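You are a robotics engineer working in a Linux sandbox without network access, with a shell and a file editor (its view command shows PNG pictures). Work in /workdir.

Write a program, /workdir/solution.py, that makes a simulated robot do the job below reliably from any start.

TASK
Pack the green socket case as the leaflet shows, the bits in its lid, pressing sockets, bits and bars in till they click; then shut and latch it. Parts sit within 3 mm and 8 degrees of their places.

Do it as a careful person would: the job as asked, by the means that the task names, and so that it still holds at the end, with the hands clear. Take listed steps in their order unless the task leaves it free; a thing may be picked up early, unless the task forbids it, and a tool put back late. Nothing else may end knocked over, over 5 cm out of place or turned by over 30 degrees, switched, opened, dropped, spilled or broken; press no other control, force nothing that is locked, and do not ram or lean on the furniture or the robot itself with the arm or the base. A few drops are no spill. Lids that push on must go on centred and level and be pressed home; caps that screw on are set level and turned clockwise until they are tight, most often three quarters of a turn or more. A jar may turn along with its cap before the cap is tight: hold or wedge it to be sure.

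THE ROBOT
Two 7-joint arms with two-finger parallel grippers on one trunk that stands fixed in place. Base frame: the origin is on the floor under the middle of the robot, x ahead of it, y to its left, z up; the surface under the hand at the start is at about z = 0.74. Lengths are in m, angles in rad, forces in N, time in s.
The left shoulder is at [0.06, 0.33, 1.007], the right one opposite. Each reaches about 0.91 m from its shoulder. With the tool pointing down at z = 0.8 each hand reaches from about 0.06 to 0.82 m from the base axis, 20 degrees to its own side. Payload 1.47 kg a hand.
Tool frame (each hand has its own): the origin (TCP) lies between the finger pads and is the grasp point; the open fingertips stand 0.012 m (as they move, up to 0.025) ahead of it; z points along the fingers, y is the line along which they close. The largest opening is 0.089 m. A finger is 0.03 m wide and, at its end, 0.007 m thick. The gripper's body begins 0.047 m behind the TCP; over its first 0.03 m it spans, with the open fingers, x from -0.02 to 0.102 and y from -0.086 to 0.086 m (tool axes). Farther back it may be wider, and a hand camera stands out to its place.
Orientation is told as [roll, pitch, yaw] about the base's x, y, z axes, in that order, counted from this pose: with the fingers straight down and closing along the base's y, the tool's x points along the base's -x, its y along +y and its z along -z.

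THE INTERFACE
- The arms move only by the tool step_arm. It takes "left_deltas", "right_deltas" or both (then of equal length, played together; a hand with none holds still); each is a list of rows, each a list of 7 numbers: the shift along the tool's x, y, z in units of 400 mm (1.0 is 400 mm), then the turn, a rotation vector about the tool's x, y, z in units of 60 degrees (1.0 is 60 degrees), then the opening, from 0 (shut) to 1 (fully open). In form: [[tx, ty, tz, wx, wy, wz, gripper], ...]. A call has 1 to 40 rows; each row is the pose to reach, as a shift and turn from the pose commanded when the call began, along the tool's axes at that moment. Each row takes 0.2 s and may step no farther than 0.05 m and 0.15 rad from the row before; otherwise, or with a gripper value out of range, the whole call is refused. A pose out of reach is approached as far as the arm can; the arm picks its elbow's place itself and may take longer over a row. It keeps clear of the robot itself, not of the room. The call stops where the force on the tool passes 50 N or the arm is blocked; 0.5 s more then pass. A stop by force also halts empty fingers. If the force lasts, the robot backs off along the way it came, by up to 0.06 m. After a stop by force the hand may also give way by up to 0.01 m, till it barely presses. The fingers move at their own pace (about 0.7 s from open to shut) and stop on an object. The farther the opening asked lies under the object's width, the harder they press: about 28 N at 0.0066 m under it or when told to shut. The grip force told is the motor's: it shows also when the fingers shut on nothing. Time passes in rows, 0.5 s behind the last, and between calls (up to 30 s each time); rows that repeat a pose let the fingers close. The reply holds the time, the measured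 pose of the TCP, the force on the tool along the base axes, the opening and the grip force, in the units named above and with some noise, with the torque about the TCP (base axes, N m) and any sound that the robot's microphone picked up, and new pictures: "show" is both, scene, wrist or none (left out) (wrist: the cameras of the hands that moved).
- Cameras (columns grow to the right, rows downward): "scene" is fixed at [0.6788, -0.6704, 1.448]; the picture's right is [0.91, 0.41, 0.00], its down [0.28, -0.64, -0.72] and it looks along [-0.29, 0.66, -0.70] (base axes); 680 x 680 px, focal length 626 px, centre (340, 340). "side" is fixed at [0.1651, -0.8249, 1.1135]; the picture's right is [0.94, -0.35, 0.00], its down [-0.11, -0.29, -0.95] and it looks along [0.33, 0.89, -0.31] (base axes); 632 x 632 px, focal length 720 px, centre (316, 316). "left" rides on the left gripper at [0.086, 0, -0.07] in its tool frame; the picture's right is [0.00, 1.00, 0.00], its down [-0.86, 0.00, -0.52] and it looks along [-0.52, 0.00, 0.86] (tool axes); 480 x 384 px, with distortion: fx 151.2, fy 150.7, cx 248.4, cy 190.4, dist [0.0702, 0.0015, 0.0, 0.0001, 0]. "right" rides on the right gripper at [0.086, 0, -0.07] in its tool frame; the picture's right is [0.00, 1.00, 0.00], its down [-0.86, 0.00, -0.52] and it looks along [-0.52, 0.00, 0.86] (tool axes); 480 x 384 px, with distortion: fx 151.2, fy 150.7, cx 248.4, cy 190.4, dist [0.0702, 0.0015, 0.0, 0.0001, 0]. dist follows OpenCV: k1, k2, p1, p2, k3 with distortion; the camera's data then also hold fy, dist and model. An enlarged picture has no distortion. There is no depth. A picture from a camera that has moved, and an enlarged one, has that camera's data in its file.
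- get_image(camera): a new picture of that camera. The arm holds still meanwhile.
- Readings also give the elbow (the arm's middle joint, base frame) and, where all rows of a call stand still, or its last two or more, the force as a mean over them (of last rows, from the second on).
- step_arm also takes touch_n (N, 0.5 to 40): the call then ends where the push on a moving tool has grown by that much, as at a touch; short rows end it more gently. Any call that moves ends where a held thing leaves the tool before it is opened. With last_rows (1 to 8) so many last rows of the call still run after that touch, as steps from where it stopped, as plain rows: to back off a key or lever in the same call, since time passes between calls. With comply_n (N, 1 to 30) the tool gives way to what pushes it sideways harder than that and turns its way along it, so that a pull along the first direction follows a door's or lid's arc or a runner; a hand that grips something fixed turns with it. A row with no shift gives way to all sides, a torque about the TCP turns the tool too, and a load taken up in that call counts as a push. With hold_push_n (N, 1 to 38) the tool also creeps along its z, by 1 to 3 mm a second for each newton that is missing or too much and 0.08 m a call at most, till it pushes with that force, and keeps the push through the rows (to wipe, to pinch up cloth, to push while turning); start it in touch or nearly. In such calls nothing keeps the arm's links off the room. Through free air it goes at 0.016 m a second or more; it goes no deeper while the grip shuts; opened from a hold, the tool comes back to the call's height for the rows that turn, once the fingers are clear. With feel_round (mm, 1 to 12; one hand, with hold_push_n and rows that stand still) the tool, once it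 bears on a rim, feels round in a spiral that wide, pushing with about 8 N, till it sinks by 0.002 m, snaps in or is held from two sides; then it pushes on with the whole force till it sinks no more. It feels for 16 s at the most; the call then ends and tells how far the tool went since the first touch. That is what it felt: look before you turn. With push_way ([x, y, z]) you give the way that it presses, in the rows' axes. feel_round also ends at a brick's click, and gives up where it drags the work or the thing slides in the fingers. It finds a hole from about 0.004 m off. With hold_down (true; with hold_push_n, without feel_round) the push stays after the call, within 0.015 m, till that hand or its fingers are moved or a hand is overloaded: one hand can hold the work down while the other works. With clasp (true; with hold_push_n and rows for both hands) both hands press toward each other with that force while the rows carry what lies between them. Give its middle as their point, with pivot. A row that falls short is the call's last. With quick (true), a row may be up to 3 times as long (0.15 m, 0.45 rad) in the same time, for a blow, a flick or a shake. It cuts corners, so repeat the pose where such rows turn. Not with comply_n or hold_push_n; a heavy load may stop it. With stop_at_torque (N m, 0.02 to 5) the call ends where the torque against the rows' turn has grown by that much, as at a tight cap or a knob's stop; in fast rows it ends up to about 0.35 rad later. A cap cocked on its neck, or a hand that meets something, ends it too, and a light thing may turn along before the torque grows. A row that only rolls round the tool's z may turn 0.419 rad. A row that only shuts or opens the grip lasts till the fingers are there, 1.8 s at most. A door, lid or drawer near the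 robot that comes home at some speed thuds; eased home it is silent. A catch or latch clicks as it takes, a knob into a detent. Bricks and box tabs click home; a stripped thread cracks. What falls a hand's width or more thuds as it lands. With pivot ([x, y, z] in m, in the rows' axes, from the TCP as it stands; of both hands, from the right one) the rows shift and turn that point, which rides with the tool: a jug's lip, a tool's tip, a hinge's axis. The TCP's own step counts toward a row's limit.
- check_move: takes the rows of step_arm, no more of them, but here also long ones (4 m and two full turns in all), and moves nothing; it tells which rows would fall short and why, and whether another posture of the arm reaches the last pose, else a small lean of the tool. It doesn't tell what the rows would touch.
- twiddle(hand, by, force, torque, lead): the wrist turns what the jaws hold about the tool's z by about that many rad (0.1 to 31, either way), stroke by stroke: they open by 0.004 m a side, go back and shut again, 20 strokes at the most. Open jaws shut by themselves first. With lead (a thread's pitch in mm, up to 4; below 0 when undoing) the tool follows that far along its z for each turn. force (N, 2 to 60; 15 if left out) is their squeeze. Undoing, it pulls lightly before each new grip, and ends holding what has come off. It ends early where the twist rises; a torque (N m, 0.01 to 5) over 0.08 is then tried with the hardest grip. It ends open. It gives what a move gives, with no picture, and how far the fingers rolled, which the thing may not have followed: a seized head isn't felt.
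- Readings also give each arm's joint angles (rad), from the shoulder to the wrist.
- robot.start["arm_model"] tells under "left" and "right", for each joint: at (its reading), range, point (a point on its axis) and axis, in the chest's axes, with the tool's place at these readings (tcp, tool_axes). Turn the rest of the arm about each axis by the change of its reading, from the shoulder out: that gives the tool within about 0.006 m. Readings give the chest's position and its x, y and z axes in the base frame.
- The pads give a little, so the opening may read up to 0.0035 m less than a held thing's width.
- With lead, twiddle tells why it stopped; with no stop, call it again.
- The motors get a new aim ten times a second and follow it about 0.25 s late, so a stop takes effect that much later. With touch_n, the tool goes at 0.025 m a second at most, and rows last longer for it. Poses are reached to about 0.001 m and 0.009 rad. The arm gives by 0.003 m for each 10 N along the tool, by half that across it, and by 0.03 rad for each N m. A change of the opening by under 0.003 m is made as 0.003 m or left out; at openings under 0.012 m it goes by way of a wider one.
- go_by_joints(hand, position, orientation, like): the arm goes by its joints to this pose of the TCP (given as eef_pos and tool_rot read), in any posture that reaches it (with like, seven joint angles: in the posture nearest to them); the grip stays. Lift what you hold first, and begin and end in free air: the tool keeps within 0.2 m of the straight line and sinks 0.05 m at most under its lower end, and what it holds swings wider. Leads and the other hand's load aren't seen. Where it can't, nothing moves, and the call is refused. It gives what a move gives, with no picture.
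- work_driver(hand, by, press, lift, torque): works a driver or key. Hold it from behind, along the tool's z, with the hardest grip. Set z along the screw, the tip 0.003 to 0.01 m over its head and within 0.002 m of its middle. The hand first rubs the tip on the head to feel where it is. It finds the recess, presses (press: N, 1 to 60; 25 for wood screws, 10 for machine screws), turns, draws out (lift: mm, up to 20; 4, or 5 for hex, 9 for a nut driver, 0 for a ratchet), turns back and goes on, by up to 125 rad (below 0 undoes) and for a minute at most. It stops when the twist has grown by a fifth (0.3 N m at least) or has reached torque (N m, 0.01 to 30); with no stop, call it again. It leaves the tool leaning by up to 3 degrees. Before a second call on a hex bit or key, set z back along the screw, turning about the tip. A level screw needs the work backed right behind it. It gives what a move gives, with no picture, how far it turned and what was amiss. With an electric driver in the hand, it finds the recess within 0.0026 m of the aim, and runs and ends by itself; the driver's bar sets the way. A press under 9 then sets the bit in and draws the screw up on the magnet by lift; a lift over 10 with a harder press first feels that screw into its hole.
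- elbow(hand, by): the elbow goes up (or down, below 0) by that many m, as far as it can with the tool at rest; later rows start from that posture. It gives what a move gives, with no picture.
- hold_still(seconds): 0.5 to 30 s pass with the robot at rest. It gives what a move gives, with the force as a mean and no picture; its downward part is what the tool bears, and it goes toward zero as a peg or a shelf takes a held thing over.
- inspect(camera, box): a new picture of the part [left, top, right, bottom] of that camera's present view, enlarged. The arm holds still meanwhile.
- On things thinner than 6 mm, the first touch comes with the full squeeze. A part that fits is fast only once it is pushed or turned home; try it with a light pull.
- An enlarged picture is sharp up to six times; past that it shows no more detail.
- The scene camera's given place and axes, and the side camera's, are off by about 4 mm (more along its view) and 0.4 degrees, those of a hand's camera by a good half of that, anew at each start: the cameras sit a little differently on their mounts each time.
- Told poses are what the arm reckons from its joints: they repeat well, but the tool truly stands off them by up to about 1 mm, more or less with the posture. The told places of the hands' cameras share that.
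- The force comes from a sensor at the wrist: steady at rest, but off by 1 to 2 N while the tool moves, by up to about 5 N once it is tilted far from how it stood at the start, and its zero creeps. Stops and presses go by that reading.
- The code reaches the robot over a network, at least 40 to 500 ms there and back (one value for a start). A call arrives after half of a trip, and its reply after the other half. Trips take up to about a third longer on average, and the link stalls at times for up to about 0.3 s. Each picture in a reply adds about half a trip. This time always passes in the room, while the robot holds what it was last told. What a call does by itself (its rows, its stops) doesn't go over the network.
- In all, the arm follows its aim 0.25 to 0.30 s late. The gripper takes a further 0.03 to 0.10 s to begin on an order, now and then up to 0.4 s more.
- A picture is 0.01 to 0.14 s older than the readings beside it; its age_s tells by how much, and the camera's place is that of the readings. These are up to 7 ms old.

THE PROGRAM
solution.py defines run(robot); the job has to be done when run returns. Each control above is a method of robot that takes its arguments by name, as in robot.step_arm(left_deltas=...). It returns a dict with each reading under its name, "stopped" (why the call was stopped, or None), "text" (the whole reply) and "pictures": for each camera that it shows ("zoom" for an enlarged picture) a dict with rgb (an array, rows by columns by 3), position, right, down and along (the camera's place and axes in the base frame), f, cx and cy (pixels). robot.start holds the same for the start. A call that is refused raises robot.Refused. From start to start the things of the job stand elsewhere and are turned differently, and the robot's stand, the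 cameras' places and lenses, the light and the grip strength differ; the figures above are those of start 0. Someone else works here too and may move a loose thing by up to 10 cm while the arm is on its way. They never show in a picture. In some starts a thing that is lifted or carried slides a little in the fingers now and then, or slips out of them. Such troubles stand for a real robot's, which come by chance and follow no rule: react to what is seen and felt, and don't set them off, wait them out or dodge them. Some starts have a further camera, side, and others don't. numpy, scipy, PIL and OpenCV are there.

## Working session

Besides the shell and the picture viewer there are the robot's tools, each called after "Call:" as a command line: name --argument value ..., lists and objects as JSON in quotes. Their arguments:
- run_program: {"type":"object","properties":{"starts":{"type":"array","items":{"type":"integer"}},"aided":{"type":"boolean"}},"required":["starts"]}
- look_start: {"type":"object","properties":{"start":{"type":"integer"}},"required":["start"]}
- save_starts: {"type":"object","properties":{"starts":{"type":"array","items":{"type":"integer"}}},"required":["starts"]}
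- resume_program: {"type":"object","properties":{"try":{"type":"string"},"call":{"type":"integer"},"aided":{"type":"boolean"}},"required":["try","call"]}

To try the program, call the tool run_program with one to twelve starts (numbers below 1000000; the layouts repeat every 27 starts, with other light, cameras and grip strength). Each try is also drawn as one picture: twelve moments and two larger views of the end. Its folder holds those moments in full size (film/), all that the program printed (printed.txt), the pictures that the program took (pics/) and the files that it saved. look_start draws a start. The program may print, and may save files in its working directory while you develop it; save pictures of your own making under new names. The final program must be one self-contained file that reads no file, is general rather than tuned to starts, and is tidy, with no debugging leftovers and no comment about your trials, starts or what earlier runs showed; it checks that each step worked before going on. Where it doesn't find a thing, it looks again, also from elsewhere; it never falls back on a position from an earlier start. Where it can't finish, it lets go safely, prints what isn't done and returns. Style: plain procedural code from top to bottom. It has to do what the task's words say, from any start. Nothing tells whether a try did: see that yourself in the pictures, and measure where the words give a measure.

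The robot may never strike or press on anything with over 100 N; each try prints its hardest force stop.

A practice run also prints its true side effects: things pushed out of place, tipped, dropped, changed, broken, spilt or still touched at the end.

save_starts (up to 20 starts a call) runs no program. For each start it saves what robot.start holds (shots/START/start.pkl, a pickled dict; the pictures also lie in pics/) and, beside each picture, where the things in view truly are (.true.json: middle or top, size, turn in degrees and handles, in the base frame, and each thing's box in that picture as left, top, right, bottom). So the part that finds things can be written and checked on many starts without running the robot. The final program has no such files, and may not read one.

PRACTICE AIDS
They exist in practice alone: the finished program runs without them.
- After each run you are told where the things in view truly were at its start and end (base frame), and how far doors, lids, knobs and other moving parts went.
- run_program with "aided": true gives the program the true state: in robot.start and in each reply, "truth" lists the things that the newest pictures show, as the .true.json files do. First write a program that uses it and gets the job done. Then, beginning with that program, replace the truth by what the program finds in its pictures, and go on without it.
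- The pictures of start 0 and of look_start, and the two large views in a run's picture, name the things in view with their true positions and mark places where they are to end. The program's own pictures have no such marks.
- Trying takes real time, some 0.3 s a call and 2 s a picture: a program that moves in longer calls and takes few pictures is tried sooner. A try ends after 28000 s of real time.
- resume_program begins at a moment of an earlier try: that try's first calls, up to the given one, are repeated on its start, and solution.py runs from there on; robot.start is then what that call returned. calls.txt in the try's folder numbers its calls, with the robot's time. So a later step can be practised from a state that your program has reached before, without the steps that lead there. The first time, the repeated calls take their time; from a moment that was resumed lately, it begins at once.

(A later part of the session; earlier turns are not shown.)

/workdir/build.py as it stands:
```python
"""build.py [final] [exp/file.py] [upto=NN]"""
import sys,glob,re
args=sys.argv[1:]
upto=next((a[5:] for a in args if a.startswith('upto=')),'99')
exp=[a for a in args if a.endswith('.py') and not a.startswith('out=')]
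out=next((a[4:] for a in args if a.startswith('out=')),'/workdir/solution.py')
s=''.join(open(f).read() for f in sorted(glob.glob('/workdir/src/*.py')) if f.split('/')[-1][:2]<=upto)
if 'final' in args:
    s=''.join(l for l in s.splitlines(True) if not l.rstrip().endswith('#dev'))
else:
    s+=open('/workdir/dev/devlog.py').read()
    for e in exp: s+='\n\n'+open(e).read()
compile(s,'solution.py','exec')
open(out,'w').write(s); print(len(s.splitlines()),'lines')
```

```bash
cd /workdir && cat src/70_handling.py src/75_seating.py src/90_main.py
```

```text
# ---------------------------------------------------------------- taking parts up and putting them down

def rise(job, hand, opening=None):
    glide(job, hand, raised(job[hand]["aim"]), opening, 0.015)


def ease_off(job, hand):
    """Take the push off without moving the tool."""
    arm = job[hand]
    play(job, hand, line(arm["aim"], moved_to(arm["aim"], arm["pose"][:3, 3]), 0.02))


def release(job, hand, margin):
    arm = job[hand]
    play(job, hand, [arm["aim"]], arm["width"] + 2 * margin)
    arm["part"] = None


def slide_clear(job, hand):
    """Draw the held part out from under the latch flap, if it lies there."""
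    arm = job[hand]
    ways = np.array([shift(*way) @ arm["aim"] for far in (0, 0.008, 0.016, 0.024, 0.032) for way in ring(0, far, 8)])
    free = clearance(case_blocks(job["case"])[:2], shift(z=0.004) @ ways, part_balls(arm["part"], arm["hold"])) > -0.003
    free &= clearance(obstacles(job, arm["part"]), ways, gripper_balls(arm["width"])) > 0
    if free.argmax() > 0:
        feel(job, hand, shift(z=0.001) @ ways[free.argmax()], 6)


def holds_fast(job, hand):
    """Whether the gripped part lies in its seat and stays there under a light pull."""
    arm = job[hand]
    pose, seat = arm["pose"] @ arm["hold"], job["case"] @ arm["part"]["seat"]
    if arm["part"]["kind"] == "ratchet" or gap(pose, seat)[0] > 0.005 or skew(pose, seat) > 12 * DEG:
        return False
    start = arm["aim"]
    feel(job, hand, shift(z=0.005) @ start, 4)
    pull = arm["idle force"][2] - arm["force"][2]
    log("pull", pull)  #dev
    if pull > 2.2:
        glide(job, hand, start, pace=0.002)
    return pull > 2.2


def squared(hold):
    """A part's pose in the tool once the pads have centred it and laid it along or across themselves."""
    x, y, z = hold[:3, 0]
    goal = shift(hold[0, 3], 0, hold[2, 3])
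    goal[:3, 0] = unit(np.array((0, y, 0) if abs(y) > 0.8 else (x, 0, z)))
    return carried(hold, hold, goal)


def take(job, part, way):
    """Grip the part and lift it. Returns False if it lies otherwise than the way supposed, or is seated already."""
    hand = way["hand"]
    arm, supposed = job[hand], part["pose"]
    park(job, other(hand))
    part["failed grips"].append(way["tool"])
    travel(job, hand, way["tool"], way["opening"])
    sight_part(job, hand, part)
    tool = carried(way["tool"], supposed, part["pose"])
    room = clearance(obstacles(job, part), tool[None], gripper_balls(way["opening"]))[0]
    cramped = room < min(way["room"], MM) - MM
    if cramped or gap(supposed, part["pose"])[0] > 0.005 or skew(supposed, part["pose"]) > 10 * DEG:
        part["failed grips"].pop()
        return False
    settle(job, hand, shift(z=0.016 if is_upright(supposed) and not way["tips"] else 0.03) @ tool)
    arm["idle force"] = arm["force"]
    if feel(job, hand, tool, 5) and arm["pose"][2, 3] > tool[2, 3] + 0.002:
        job["stale"] = True
        raise Setback(f"the fingers met something over the {part['name']}")
    play(job, hand, [arm["aim"]], 0)
    if abs(arm["width"] - way["width"]) > 0.005:
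        play(job, hand, [arm["aim"]], way["opening"])
        raise Setback(f"the fingers did not close on the {part['name']}")
    arm["part"], arm["hold"] = part, squared(inverse(moved_to(tool, arm["pose"][:3, 3])) @ part["pose"])
    part["pose"] = None
    part["failed grips"].pop()
    if holds_fast(job, hand):
        release(job, hand, 0.002)
        part["seated"], part["pose"] = True, job["case"] @ part["seat"]
    else:
        slide_clear(job, hand)
    rise(job, hand)
    return not part["seated"]


def put_down(job, hand, way):
    """Set the held part on the table."""
    arm = job[hand]
    part = arm["part"]
    travel(job, hand, way["goal"])
    sight_held(job, hand)
    tool = carried(way["goal"], way["goal"] @ arm["hold"], way["rest"])
    glide(job, hand, shift(z=0.03) @ tool, pace=0.015)
    feel(job, hand, shift(z=-0.003) @ tool, 3)
    log("put down at", fmt(arm["pose"][2, 3] - tool[2, 3]))  #dev
    if arm["pose"][2, 3] > tool[2, 3] + 0.006:
        job["stale"] = True
        raise Setback("something lies where the part was to be put down")
    release(job, hand, (way["opening"] - way["width"]) / 2)
    part["pose"] = way["rest"]
    rise(job, hand)


def free_hand(job, hand):
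    """After a setback: lift the hand, and put down what it still holds, at another spot each time that fails."""
    arm = job[hand]
    tried = [arm["aim"][:2, 3]]
    for _ in range(8):
        try:
            play(job, hand, line(arm["aim"], raised(arm["aim"]), 0.015))
            if not arm["part"]:
                return
            grip = {"hand": hand, "tool": arm["aim"], "width": arm["width"], "opening": arm["width"] + 0.01,
                    "tips": False, "cost": 0}
            ways = [way for way in ways_to_put_down(job, arm["part"], arm["aim"] @ arm["hold"], [grip], 0)
                    if norm(way["rest"][:2, 3] - tried).min() > 0.04]
            if ways and len(tried) < 4:
                tried.append(ways[0]["rest"][:2, 3])
                put_down(job, hand, ways[0])
            else:
                feel(job, hand, shift(z=-0.09) @ arm["aim"], 3)
                release(job, hand, 0.005)
        except (Setback, job["robot"].Refused) as setback:
            print(f"Setback in freeing the {hand} hand: {setback}")


def back_away(job, hand):
    """Open the fingers, draw them back and lift the hand."""
    arm = job[hand]
    if not arm["parked"]:
        ease_off(job, hand)
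        play(job, hand, [arm["aim"]], max(arm["opening"], 0.022))
        play(job, hand, line(arm["aim"], arm["aim"] @ shift(z=-0.035), 0.005))
        play(job, hand, line(arm["aim"], raised(arm["aim"], TABLE + 0.13), 0.015))


# ---------------------------------------------------------------- seating parts in the case

# How far over its seat a part may first touch and still be in line with it.
FIRST_TOUCH = {"socket": 10.5 * MM, "bar": 9.5 * MM, "ratchet": 5.5 * MM, "bit": 3 * MM}


def fingertips(arm):
    return apply(arm["pose"], (0, 0, tip_reach(0)))


def push_step(arm, direction, distance, correction):
    """The aim that pushes a little harder along the direction and takes the sideways part of the correction."""
    way = give(arm, direction) if -arm["force"] @ direction > 3 else direction
    return shift(*(distance * way + correction - direction * (correction @ direction))) @ arm["aim"]


def press_down(job, hand, most, lowest):
    """Press straight down from a touch till there is a click, the force is reached or the tool is that low."""
    arm = job[hand]
    touched = fingertips(arm)
    for _ in range(18):
        if job["clicked"] or arm["force"][2] > most or arm["pose"][2, 3] < lowest:
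            break
        distance = 0.004 if arm["force"][2] < most / 3 else 0.0025
        if play(job, hand, [push_step(arm, -UP, distance, 0.7 * (touched - fingertips(arm)))]):
            break
    ease_off(job, hand)


def seat_spot(part):
    return part["seat"][:3, 3] * (1, 1, 0)


def line_up(job, hand, in_case, ahead):
    """Bring the held part just over its seat by sight. Returns the tool's pose with the part in the seat."""
    arm = job[hand]
    part = arm["part"]
    for _ in range(5):
        track_case(job, hand, seat_spot(part), 0.07 if part["length"] < 0.07 else 0.1)
        sight_held(job, hand)
        goal = job["case"] @ in_case
        tool = carried(goal, goal @ arm["hold"], job["case"] @ shift(ahead) @ part["seat"])
        if gap(tool, goal)[0] > 0.012 or gap(tool, goal)[1] > 15 * DEG:
            raise Setback(f"the {part['name']} has slid in the fingers")
        over = shift(z=0.018) @ tool
        if gap(over, arm["pose"])[0] < 0.004:
            return tool
        if norm((over - arm["pose"])[:2, 3]) > 0.015:
            travel(job, hand, over)
        else:
            settle(job, hand, over)
    raise Setback(f"the {part['name']} does not line up with its seat")


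def touch_down(job, hand, tool, start):
    """Lower the held part from that height till it touches, anew if the arm has strayed. Returns how high it is."""
    arm = job[hand]
    for _ in range(4):
        settle(job, hand, shift(z=start) @ tool)
        feel(job, hand, shift(z=-0.002) @ tool, 3)
        strayed = (arm["pose"] - tool)[:3, 3]
        log("contact", arm["part"]["name"], fmt(job["case"][:3, :3].T @ strayed))  #dev
        if norm(strayed[:2]) < 0.7 * MM or strayed[2] < 0.007:
            break
    return strayed[2]


def sits_on_peg(job, hand):
    """Whether the held socket stands upright over its peg."""
    arm = job[hand]
    track_case(job, hand, seat_spot(arm["part"]), 0.07)
    sight_held(job, hand)
    pose, seat = arm["pose"] @ arm["hold"], job["case"] @ arm["part"]["seat"]
    log("on peg", fmt(job["case"][:3, :3].T @ (pose - seat)[:3, 3]), "%.1f deg" % (skew(pose, seat) / DEG))  #dev
    return norm((pose - seat)[:2, 3]) < 0.003 and skew(pose, seat) < 10 * DEG


def lay_in(job, hand, goal):
    """Lay the held part into its seat, or start a socket on its peg, and let go."""
    arm = job[hand]
    part, in_case = arm["part"], inverse(job["case"]) @ goal
    travel(job, hand, goal)
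    for attempt in range(3):
        tool = line_up(job, hand, in_case, (0.5 + attempt) * MM if part["kind"] == "bit" else 0)
        job["clicked"] = False
        is_in = touch_down(job, hand, tool, 0.012 if part["kind"] == "socket" else 0.015) < FIRST_TOUCH[part["kind"]]
        if is_in and part["kind"] == "socket":
            press_down(job, hand, 14, tool[2, 3] + 0.0048)
            is_in = job["clicked"] or sits_on_peg(job, hand)
        if is_in and part["kind"] == "bit" and not job["clicked"]:
            to_back_stop = -(2.5 + attempt) * MM * job["case"][:3, 0]
            glide(job, hand, shift(*to_back_stop) @ arm["aim"], pace=0.001)
            ease_off(job, hand)
        if is_in:
            return release(job, hand, 0.002 if part["kind"] in ("socket", "ratchet") else 0.003)
        glide(job, hand, shift(z=0.018) @ arm["aim"], pace=0.005)
    raise Setback(f"the {part['name']} does not go into its seat")


def lean_on_peg(job, hand, socket):
    """How far the top of a socket that stands loosely on its peg lies off the peg's line."""
    foot = job["case"] @ shift(*seat_spot(socket)[:2], 0.012)
    view = photograph(job, hand, part_solid(socket, job["case"] @ socket["seat"], 22))
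    leaning = [foot @ turn(*lean) @ turn(y=-90 * DEG) @ shift(0.014)
               for angle in (0.1, 0.3, 0.5) for lean in ring(0, angle, 8)]
    pose, score = fit([view], socket["model"], leaning, (1, 1, 0.7, 4, 4, 0), hidden=finger_solids(view), rounds=16)
    log("lean", fmt(pose[:2, 0], 1 / DEG, 0), "%.2f" % score)  #dev
    dump(job, "lean", view=view, name=socket["name"], pose=pose, score=score)  #dev
    if score < 0.45:
        socket["pose"] = None
        raise Setback(f"the {socket['name']} has fallen off its peg")
    return (apply(pose, (socket["length"] / 2, 0, 0)) - foot[:3, 3])[:2]


def feel_top(job, hand, part, along, up, aside=np.zeros(2)):
    """Set the shut fingertips on that spot of the part, and draw it over its place if it leans aside.
    Returns how far it stands over its place in the seat."""
    arm = job[hand]
    x, y = apply(job["case"] @ part["seat"], (along, 0, 0))[:2] + aside
    tool = tool_pose((x, y, TABLE + part["seat"][2, 3] + up + tip_reach(0)), yaw_and_lean(arm["aim"])[0])
    glide(job, hand, raised(arm["aim"], tool[2, 3] + 0.014), pace=0.015)
    glide(job, hand, shift(z=0.014) @ tool, pace=0.015)
    play(job, hand, [arm["aim"]], 0)
    if not feel(job, hand, shift(z=-0.005) @ tool, 4):
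        raise Setback(f"the {part['name']} is not under the fingers")
    if norm(aside) > 0.003:
        bearing_down = shift(z=-0.003) @ arm["aim"]
        follow(job, hand, [bearing_down] * 3 + line(bearing_down, shift(*-aside) @ bearing_down, 0.0015))
    log("top at", fmt(arm["pose"][2, 3] - tool[2, 3]))  #dev
    return arm["pose"][2, 3] - tool[2, 3]


def press_home(job, hand, part):
    """Press the part down with the fingertips till it clicks, unless it stands too high to be in line."""
    end = part["length"] / 2
    spots_on = {"socket": [(0, end)], "bit": [(-0.016, 0.0086)],
                "bar": [(0, 0.006), (0.012 - end, 0.0085), (end - 0.02, 0.006)]}
    aside = lean_on_peg(job, hand, part) if part["kind"] == "socket" and not job["clicked"] else np.zeros(2)
    for along, up in spots_on[part["kind"]]:
        height = 0 if job["clicked"] else feel_top(job, hand, part, along, up, aside)
        if job["clicked"] or height > (0.0095 if part["kind"] == "socket" else 0.005):
            break
        press_down(job, hand, 40, job[hand]["pose"][2, 3] - height - 0.005)
    return job["clicked"]


def rub_home(job, hand, ratchet):
    """Rub the ratchet's head round with the fingertips till it has sunk into its ring; tells whether it has."""
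    for widest in (0.003, 0.004, 0.005, 0.006, None):
        height = feel_top(job, hand, ratchet, -0.0855, 0.013)
        if height < 0.0022 or widest is None:
            return height < 0.0022
        bearing_down = shift(z=-0.0025) @ job[hand]["aim"]
        spiral = [aside for radius in np.arange(0.001, widest + 1e-4, 0.001) for aside in ring(0, radius, 8)]
        play(job, hand, [shift(*aside) @ bearing_down for aside in [(0, 0), *spiral, (0, 0)]])


def lies_in_seat(job, hand, part):
    """Whether the part is seen to lie in its seat."""
    track_case(job, hand, seat_spot(part), 0.1)
    seat = job["case"] @ part["seat"]
    view = photograph(job, hand, part_solid(part, seat, 12))
    pose, score = fit([view], part["model"], [seat] * 12, (2, 2, 0.7, 0.7, 0.7, 1.5), hidden=finger_solids(view))
    log("seated", part["name"], fmt((inverse(job["case"]) @ pose - part["seat"])[:3, 3]), "%.1f deg %.2f" % (skew(pose, seat) / DEG, score))  #dev
    dump(job, "seated", view=view, name=part["name"], pose=pose, score=score)  #dev
    return score > 0.45 and gap(pose, seat)[0] < 0.003 and skew(pose, seat) < 3 * DEG


def seat_part(job, hand, goal):
    """Lay the held part into its seat and press it home; the ratchet only lies there."""
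    part = job[hand]["part"]
    lay_in(job, hand, goal)
    part["pose"] = job["case"] @ part["seat"]
    part["seated"] = rub_home(job, hand, part) if part["kind"] == "ratchet" else press_home(job, hand, part)
    rise(job, hand)
    log("=====", part["name"], "clicked", part["seated"])  #dev
    if not part["seated"]:
        raise Setback(f"the {part['name']} has not gone home")


# ---------------------------------------------------------------- the job

def begin(robot):
    start = robot.start
    chest = shift(*start["chest position"])
    chest[:3, :3] = np.transpose(start["chest axes"])
    job = {"robot": robot, "parts": leaflet_parts(), "surveys": 0, "stale": True, "clicked": False,
           "shut": False, "latched": False}
    for hand in HANDS:
        job[hand] = {"chest": chest, "part": None, "parked": False, "mount_error": np.zeros(3), "mount errors": [],
                     "model": {key: np.array(value, float) for key, value in start["arm_model"][hand].items()}}
    note_readings(job, start)
    for hand in HANDS:
        arm, lens = job[hand], start["pictures"][hand]
        arm.update(aim=arm["pose"], opening=min(arm["width"], FULL_OPENING), lens=lens,
                   mount=inverse(arm["pose"]) @ camera_pose(lens))
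    return job


def pack(job, part):
    """Bring one part into its seat, looking again after each setback."""
    setbacks = 0
    for _ in range(24):
        if part["seated"] or setbacks == 7:
            break
        checkpoint(job)  #dev
        try:
            if job["stale"] or part["pose"] is None:
                survey(job)
            if part["pose"] is None:
                raise Setback(f"the {part['name']} is not in view")
            make_room(job, part)
            way = next_move(job, part)
            log("--- move", part["name"], way["hand"], fmt(yaw_and_lean(way["tool"])[1], 1 / DEG, 0), "cost %.1f" % way["cost"], "seat" if way["rest"] is None else fmt(way["rest"][:3, 3]))  #dev
            if take(job, part, way):
                if way["rest"] is None:
                    seat_part(job, way["hand"], way["goal"])
                else:
                    put_down(job, way["hand"], way)
        except (Setback, job["robot"].Refused) as setback:
            print(f"Setback with the {part['name']}: {setback}")
            log("!!!!!", setback)  #dev
            setbacks += 1
            for hand in HANDS:
                free_hand(job, hand)


def check_packing(job):
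    """Look whether the ratchet, which no clip holds, still lies in its seat."""
    ratchet = next(part for part in job["parts"] if part["kind"] == "ratchet")
    hand = hand_by_case(job)
    fly(job, hand, camera_over(job[hand], apply(job["case"], (0.01, 0, 0)), 0.15, heading(job["case"][:, 0])), 0.08)
    [lies_in_seat(job, hand, part) for part in job["parts"]]  #dev
    if not lies_in_seat(job, hand, ratchet):
        ratchet["seated"], ratchet["pose"] = False, None
        pack(job, ratchet)
    if not ratchet["seated"]:
        raise Setback("the ratchet has left its seat")


def close_case(job):
    """Shut and latch the case, looking again after each setback."""
    for _ in range(5):
        if job["latched"]:
            break
        checkpoint(job)  #dev
        try:
            if job["stale"]:
                survey(job)
            if job["shut"]:
                sight_shut_case(job, other(latch_stance(job)[0]))
            else:
                check_packing(job)
                draw_case(job, lid_in_reach)
                shut_lid(job)
            checkpoint(job)  #dev
            latch(job)
        except (Setback, job["robot"].Refused) as setback:
            print(f"Setback with the lid: {setback}")
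            log("!!!!!", setback)  #dev
            job["stale"] = True
            for hand in HANDS:
                back_away(job, hand)


def run(robot):
    robot = Counting(robot)  #dev
    job = begin(robot)
    for part in job["parts"] * 3:
        pack(job, part)
    if all(part["seated"] for part in job["parts"]):
        close_case(job)
    for hand in HANDS:
        try:
            park(job, hand)
        except (Setback, robot.Refused) as setback:
            print(f"The {hand} hand is lifted but not parked: {setback}")
    left_out = [part["name"] for part in job["parts"] if not part["seated"]]
    if left_out:
        print("Not done: the case is still open, and these are not packed:", ", ".join(left_out))
    elif not job["latched"]:
        print("Not done: the case is packed but not", "latched." if job["shut"] else "shut.")
    else:
        print("The case is packed, shut and latched.")
```

```bash
cd /workdir && cat src/80_closing.py; cat dev/devlog.py; cat tmp/allsurv2.py; cat dev/ed.py
```

```text
# ---------------------------------------------------------------- shutting and latching the case

def on_flap(case, lid, fold, point):
    """A point of the latch flap, in mm from its pivot, with the lid swung and the flap folded up by these degrees."""
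    pivot = case @ shift(0.078, 0, 0.027) @ turn(y=-lid * DEG) @ shift(0.158, 0, -0.0045)
    return apply(pivot @ turn(y=-fold * DEG), np.multiply(point, MM))


def lid_strokes(case, yaw, pitch, first_roll):
    """Tool poses that fold the flap up in two strokes, swing the lid over by it, and lower the lid on one finger."""
    def tool(point, roll, opening, depth, aside):
        depth = (depth - 11 * np.sin(abs(pitch) * DEG)) / np.cos(pitch * DEG)
        stance = tool_pose((aside * MM, 0, 0), yaw * DEG, (0, pitch * DEG))
        return moved_to(case, point) @ turn(y=-roll * DEG) @ stance @ shift(z=depth * MM - tip_reach(opening * MM))

    folds = [(20, -5), (20, 0), *[(fold, 2) for fold in range(20, 51, 5)], (50, -6), (30, -1),
             *[(fold, 0) for fold in range(35, 76, 5)]]
    fold_up = [tool(on_flap(case, 0, fold, (27.5, 0, -5.5)), first_roll, 48, 13 - 0.4 * first_roll, -24 - press)
               for fold, press in folds]
    rolls = [(lid, np.interp(lid, (30, 140), (first_roll, 52))) for lid in range(0, 141, 4)]
    swing_over = [tool(on_flap(case, lid, min(78, 93 + roll - lid), (25, 0, 0)), roll, 10, 10, 0)
                  for lid, roll in rolls]
    lower = [tool(on_flap(case, lid, -3, (25, 0, 4.5)), 52, 22, 10, 11)
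             for lid in [*range(140, 174, 2), *np.arange(174, 182, 0.5)]]
    return fold_up, swing_over, lower


def lid_stance(job, case):
    """The hand and the stance with which the lid is shut most easily, and the cost."""
    options = []
    for stance in itertools.product((90, -90), (0, 20, -20, 35, -35), (0, 6, 12)):
        poses = np.array([pose for poses in lid_strokes(case, *stance) for pose in poses[::6]])
        room = clearance(room_blocks(job), poses, gripper_balls(0.048)).min()
        for hand in HANDS:
            cost = strain(room, reach(job, hand, poses).min(), 0.005) + abs(stance[1]) / 20 + stance[2] / 12
            options.append((cost, hand, stance))
    return min(options)


def lid_in_reach(job, case):
    return lid_stance(job, case)[0] < 5


def clips_in_reach(job, case):
    clips = [np.array([case @ tool_pose((0.158, y * MM, 0.036), yaw) for y in BIT_CLIPS]) for yaw in (0, np.pi)]
    return np.max([reach(job, hand, tools) for hand in HANDS for tools in clips], axis=0).min() > 0.15


def clear_way(job, distance):
    """Put aside the loose parts that lie where the case is to be drawn."""
    swept = [block(job["case"], (-80 - distance / MM, -140, 0), (-76, 140, 40))]
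    for part in job["parts"] * 3:
        pose = part["pose"]
        if pose is None or is_aloft(part, pose):
            continue
        if distance_to(swept, part_balls(part, pose)[:, :3]).min() < part["width"] / 2:
            ways = [way for way in ways_to_put_down(job, part, pose, usable_grips(job, part, pose, 0), 0)
                    if distance_to(swept, way["rest"][:3, 3]) > part["length"]]
            if ways and take(job, part, ways[0]):
                put_down(job, ways[0]["hand"], ways[0])


def draw_case(job, suits):
    """If the case does not stand so that it suits the next step, draw it nearer by the wall at its hinge."""
    farthest = min(job["case"][0, 3] - job["room"]["cloth"][0][0] - 0.06, 0.13)
    distance = next((step for step in np.arange(0, farthest, 0.011) if suits(job, job["case"] @ shift(-step))), 0)
    if distance > 0:
        clear_way(job, distance)
        hand, behind_wall = hand_by_case(job), tool_pose((0.107, 0, 0.017 + tip_reach(0.08)), 0)
        log("--- draw", distance)  #dev
        for _ in range(2):
            travel(job, hand, job["case"] @ behind_wall, 0.08)
            track_case(job, hand, (0.107, 0, 0), 0.1)
        tool = job["case"] @ behind_wall
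        settle(job, hand, shift(z=0.025) @ tool)
        if feel(job, hand, tool, 5):
            raise Setback("the fingers met something in the lid")
        feel(job, hand, tool @ shift(distance + 0.005), 25)
        ease_off(job, hand)
        glide(job, hand, job[hand]["aim"] @ shift(-0.003))
        place_case(job, shift(*(job[hand]["pose"] - tool)[:2, 3]) @ job["case"])
        rise(job, hand)
        track_case(job, hand, (0.107, 0, 0), 0.1)


def make_room(job, part):
    """Draw the case nearer if its lid is in the way of the part, or if the part's clip is out of reach."""
    def leaves_room(job, case):
        return any(grip["cost"] < 4 for grip in usable_grips({**job, "case": case}, part, part["pose"], 0.002))

    if apply(inverse(job["case"]), part["pose"][:3, 3])[0] > 0.225 and not is_aloft(part, part["pose"]):
        draw_case(job, leaves_room)
    if part["kind"] == "bit":
        draw_case(job, clips_in_reach)


def sight_shut_case(job, hand):
    """Measure the shut case from above."""
    park(job, other(hand))
    yaw = heading(job["case"][:, 0]) + side_of(hand) * 90 * DEG
    fly(job, hand, camera_over(job[hand], job["case"][:3, 3], 0.19, yaw), 0.06)
    views = [photograph(job, hand, ring(apply(job["case"], (0, y, 0.054)), 0.11)) for y in (0.07, -0.07)]
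    dump(job, "shut", views=views, case=job["case"], truth=job["robot"].truth)  #dev
    case = find_shut_case(views)
    if case is None:
        raise Setback("the shut case is not in view")
    job["case"], job["shut"] = case, True


def shut_lid(job):
    """Swing the lid over by its latch flap and ease it down."""
    cost, hand, stance = lid_stance(job, job["case"])
    if np.isinf(cost):
        raise Setback("the latch flap is out of reach")
    arm = job[hand]
    log("--- lid", hand, stance)  #dev
    park(job, other(hand))
    for _ in range(2):
        travel(job, hand, lid_strokes(job["case"], *stance)[0][0], 0.048)
        track_case(job, hand, (0.18, 0, 0), 0.1)
    fold_up, swing_over, lower = lid_strokes(job["case"], *stance)
    settle(job, hand, shift(z=0.03) @ fold_up[0])
    if feel(job, hand, fold_up[0], 5):
        raise Setback("the fingers met something beside the latch flap")
    follow(job, hand, fold_up)
    glide(job, hand, swing_over[0], pace=0.01)
    for poses in ([arm["aim"]], swing_over[:6], swing_over[6:18], swing_over[18:]):
        follow(job, hand, poses, 0)
        if not 0.002 < arm["width"] < 0.02:
            raise Setback("the latch flap is not between the fingers")
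    play(job, hand, [arm["aim"]], 0.014)
    glide(job, hand, lower[0], 0.022, 0.002)
    play(job, hand, lower, touch_n=12)
    glide(job, hand, arm["aim"] @ shift(z=-0.03), pace=0.005)
    glide(job, hand, raised(arm["aim"], TABLE + 0.13), pace=0.02)
    sight_shut_case(job, hand)


def latch_strokes(case, roll):
    """Tool poses that fold the flap down, the pose from which it is pressed, and the one that backs the case."""
    def shut_fingers(tip, pitch):
        return moved_to(case, tip) @ turn(x=roll * DEG) @ turn(y=pitch * DEG) @ DOWN @ shift(z=-tip_reach(0))

    fold_down = [shut_fingers(on_flap(case, 180, fold, (19.5, 0, -5)), -8) @ shift(0.012, 0, 0.004)
                 for fold in range(-25, 86, 5)]
    before = shut_fingers(apply(case, (-0.108, 0, 0.002 + 0.006 * np.sin(abs(roll) * DEG))), 0)
    behind = case @ tool_pose((0.091, 0, 0.01 + tip_reach(0.06)), np.pi)
    return fold_down, before, behind


def latch_stance(job):
    """The hand that presses the latch, and how far it rolls to its own side to keep clear of the other arm."""
    options = []
    for hand, lean in itertools.product(HANDS, (0, 15, 30)):
        fold_down, before, behind = latch_strokes(job["case"], -lean * side_of(hand))
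        tools = {hand: np.array([raised(fold_down[0], TABLE + 0.13), before]), other(hand): behind[None]}
        slacks = [reach(job, each, poses).min() for each, poses in tools.items()]
        spines = [arm_line(job[each], poses) for each, poses in tools.items()]
        apart = norm(spines[0][:, None] - spines[1]).min()
        options.append((min(*slacks, 6 * (apart - 0.12), 0.3) - lean / 1000, hand, -lean * side_of(hand)))
    log("latch options", options)  #dev
    return max(options)[1:]


def step_both(job, goals):
    """Move both hands at once. Returns why they stopped, or None."""
    reply = job["robot"].step_arm(**{hand + "_deltas": [row_to(job[hand], goals[hand])] * 2 for hand in HANDS})
    note_readings(job, reply)
    listen(job, reply)
    for hand in HANDS:
        job[hand]["aim"] = job[hand]["pose"] if reply["stopped"] else goals[hand]
        log_move(job, hand, reply, 2, {})  #dev
    return reply["stopped"]


def latch(job):
    """Fold the flap down and press it onto its catch, with the other hand behind the case."""
    front, roll = latch_stance(job)
    back = other(front)
    fold_down, before, behind = latch_strokes(job["case"], roll)
    inward = {front: job["case"][:3, 0], back: -job["case"][:3, 0]}
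    log("--- latch", front)  #dev
    park(job, front)
    clear_of_case = shift(*-0.016 * inward[back]) @ behind
    travel(job, back, raised(clear_of_case, TABLE + 0.12), 0.06)
    if feel(job, back, clear_of_case, 5) or not feel(job, back, shift(*0.005 * inward[back]) @ behind, 2.5):
        raise Setback("the back of the case is not where it was seen")
    log("back at", fmt(apply(inverse(job["case"]), job[back]["pose"][:3, 3])))  #dev
    travel(job, front, raised(fold_down[0], TABLE + 0.12), 0)
    job["clicked"] = False
    if feel(job, front, fold_down[0], 5):
        raise Setback("the fingers met something over the latch flap")
    play(job, front, fold_down, touch_n=15)
    glide(job, front, shift(*-0.008 * inward[front]) @ job[front]["aim"], pace=0.005)
    feel(job, front, shift(*-0.004 * inward[front]) @ before, 5)
    for _ in range(24):
        if job["clicked"] or norm(job[front]["force"]) > 42:
            break
        steps = {hand: 0.002 if hand == front or norm(job[front]["force"]) > 5 else 0 for hand in HANDS}
        goals = {hand: push_step(job[hand], inward[hand], steps[hand], 0.15 * MM * job[hand]["force"])
                 for hand in HANDS}
        if step_both(job, goals):
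            break
    job["latched"] = job["clicked"]
    step_both(job, {hand: moved_to(job[hand]["aim"], job[hand]["pose"][:3, 3] - 0.01 * inward[hand]) for hand in HANDS})
    for hand in (back, front):
        glide(job, hand, raised(job[hand]["aim"], TABLE + 0.13), pace=0.015)
    park(job, front)
    log("===== latch clicked", job["latched"])  #dev
    if not job["latched"]:
        raise Setback("the latch has not clicked")


T0 = time.time()
STD = ("time_s", "left_", "right_", "chest", "right joints allow", "left joints allow", "truth")


def log(*a):
    with open("log.txt", "a") as f:
        print("[%4.0f]" % (time.time() - T0), *a, file=f)


def fmt(v, k=1000, n=1):
    return "(" + " ".join("%.*f" % (n, x * k) for x in np.ravel(v)) + ")"


def log_move(job, hand, reply, n, options):
    arm = job[hand]
    yaw, lean = yaw_and_lean(arm["pose"])
    extra = [l for l in reply["text"].split("\n") if not l.startswith(STD)]
    log("   #%d t%.0f %s n%d" % (getattr(job["robot"], "calls", 0), reply["time_s"], hand[0], n), fmt(arm["pose"][:3, 3]), fmt([yaw, *lean], 1 / DEG, 0), "err", fmt(arm["pose"][:3, 3] - arm["aim"][:3, 3]),
        "F", fmt(arm["force"], 1), "w %.1f/%.1f g%.0f" % (arm["width"] * 1000, arm["opening"] * 1000, reply[hand + "_grasp_force"]), "q", fmt(arm["joints"], 1, 2), "M", fmt(reply[hand + "_wrist_torque"], 1, 2), options or "", " | ".join(extra).replace("the force on the tool changed by as much as was asked; the commanded pose now lies on the row's line, as far along as the tool got", "TOUCH"))


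class Counting:
    def __init__(self, robot):
        self.robot, self.calls, self.start, self.Refused, self.truth = robot, 0, robot.start, robot.Refused, {}
        for t in robot.start.get("truth") or []:
            self.truth[t["name"]] = t

    def __getattr__(self, name):
        def call(**k):
            self.calls += 1
            r = getattr(self.robot, name)(**k)
            for t in r.get("truth") or []:
                self.truth[t["name"]] = t
            self.last = r
            return r
        return call


def dump(job, tag, **data):
    import pickle
    def slim(v):
            return {k: (cv2.imencode(".png", x)[1].tobytes() if k == "rgb" else slim(x)) for k, x in v.items() if k not in ("robot", "layers", "colour", "heights")}
        if isinstance(v, (list, tuple)):
            return type(v)(slim(x) for x in v)
        return v
    pickle.dump(slim(data), open("d%04d_%s.pkl" % (job["robot"].calls, tag), "wb"))


def checkpoint(job):
    import pickle
    state = {k: v for k, v in job.items() if k != "robot"}
    state["parts"] = [{k: v for k, v in p.items() if k != "model"} for p in job["parts"]]
    for h in HANDS:
        state[h] = {**job[h], "lens": {k: v for k, v in job[h]["lens"].items() if k != "rgb"}}
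    pickle.dump(state, open("k%04d.pkl" % job["robot"].calls, "wb"))
"""first surveys redone: time, scores of the bars, and offsets from the first sighting"""
import sys,time; sys.path.insert(0,'/workdir/dev')
from vis import *
L=[]; sol.log=lambda *a: L.extend(x for x in a[1:] if a[0]=='match' and 'bar' in x)
for run in sorted(sum((glob.glob('/workdir/runs/'+g) for g in sys.argv[1:]),[])):
    fs=sorted(glob.glob(run+'/d*_survey.pkl')); job=state(run+'/k0000.pkl'); L.clear(); t=time.time()
    for f in fs:
        d,V=views_in(f)
        try: job['room']=find_room(V); break
        except Setback as e: print(e)
    place_case(job,find_case(job,V)); find_parts(job,V); S={}
    for f in sorted(glob.glob(run+'/d*_sight.pkl')):
        d=pickle.load(open(f,'rb'))
        if d['score']>.5: S.setdefault(d['name'],d['pose'])
    bad=[(p['name'],None if p['pose'] is None else (round(gap(p['pose'],S[p['name']])[0]*1000),round(skew(p['pose'],S[p['name']])/DEG),is_aloft(p,p['pose']))) for p in job['parts'] if p['pose'] is None or p['name'] in S and (gap(p['pose'],S[p['name']])[0]>.006 or skew(p['pose'],S[p['name']])>.2 or is_aloft(p,p['pose']))]
    print(run[-3:],'%.0fs'%(time.time()-t),L,bad,flush=True)
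import re,glob
def F(k): return glob.glob('/workdir/src/%s*'%k)[0]
def sub(k,a,b,n=1):
    f=F(k); s=open(f).read(); assert a in s,(f,a); open(f,'w').write(s.replace(a,b) if n==0 else s.replace(a,b,n))
def put(k,name,text):
    """replace the top-level def name by text"""
    f=F(k); s=open(f).read(); m=re.search(r'^def %s\(.*?(?=\n\n\n|\n?\Z)'%name,s,re.S|re.M); assert m,(f,name)
    t=s[:m.start()]+text.strip('\n')+s[m.end():]
    if not text.strip(): t=s[:m.start()].rstrip('\n')+s[m.end():]
    open(f,'w').write(t)
```

```bash
cd /workdir && python3 build.py && timeout 60 python3 -c "import solution" && wc -l solution.py
```

```text
2176 lines
2176 solution.py
```

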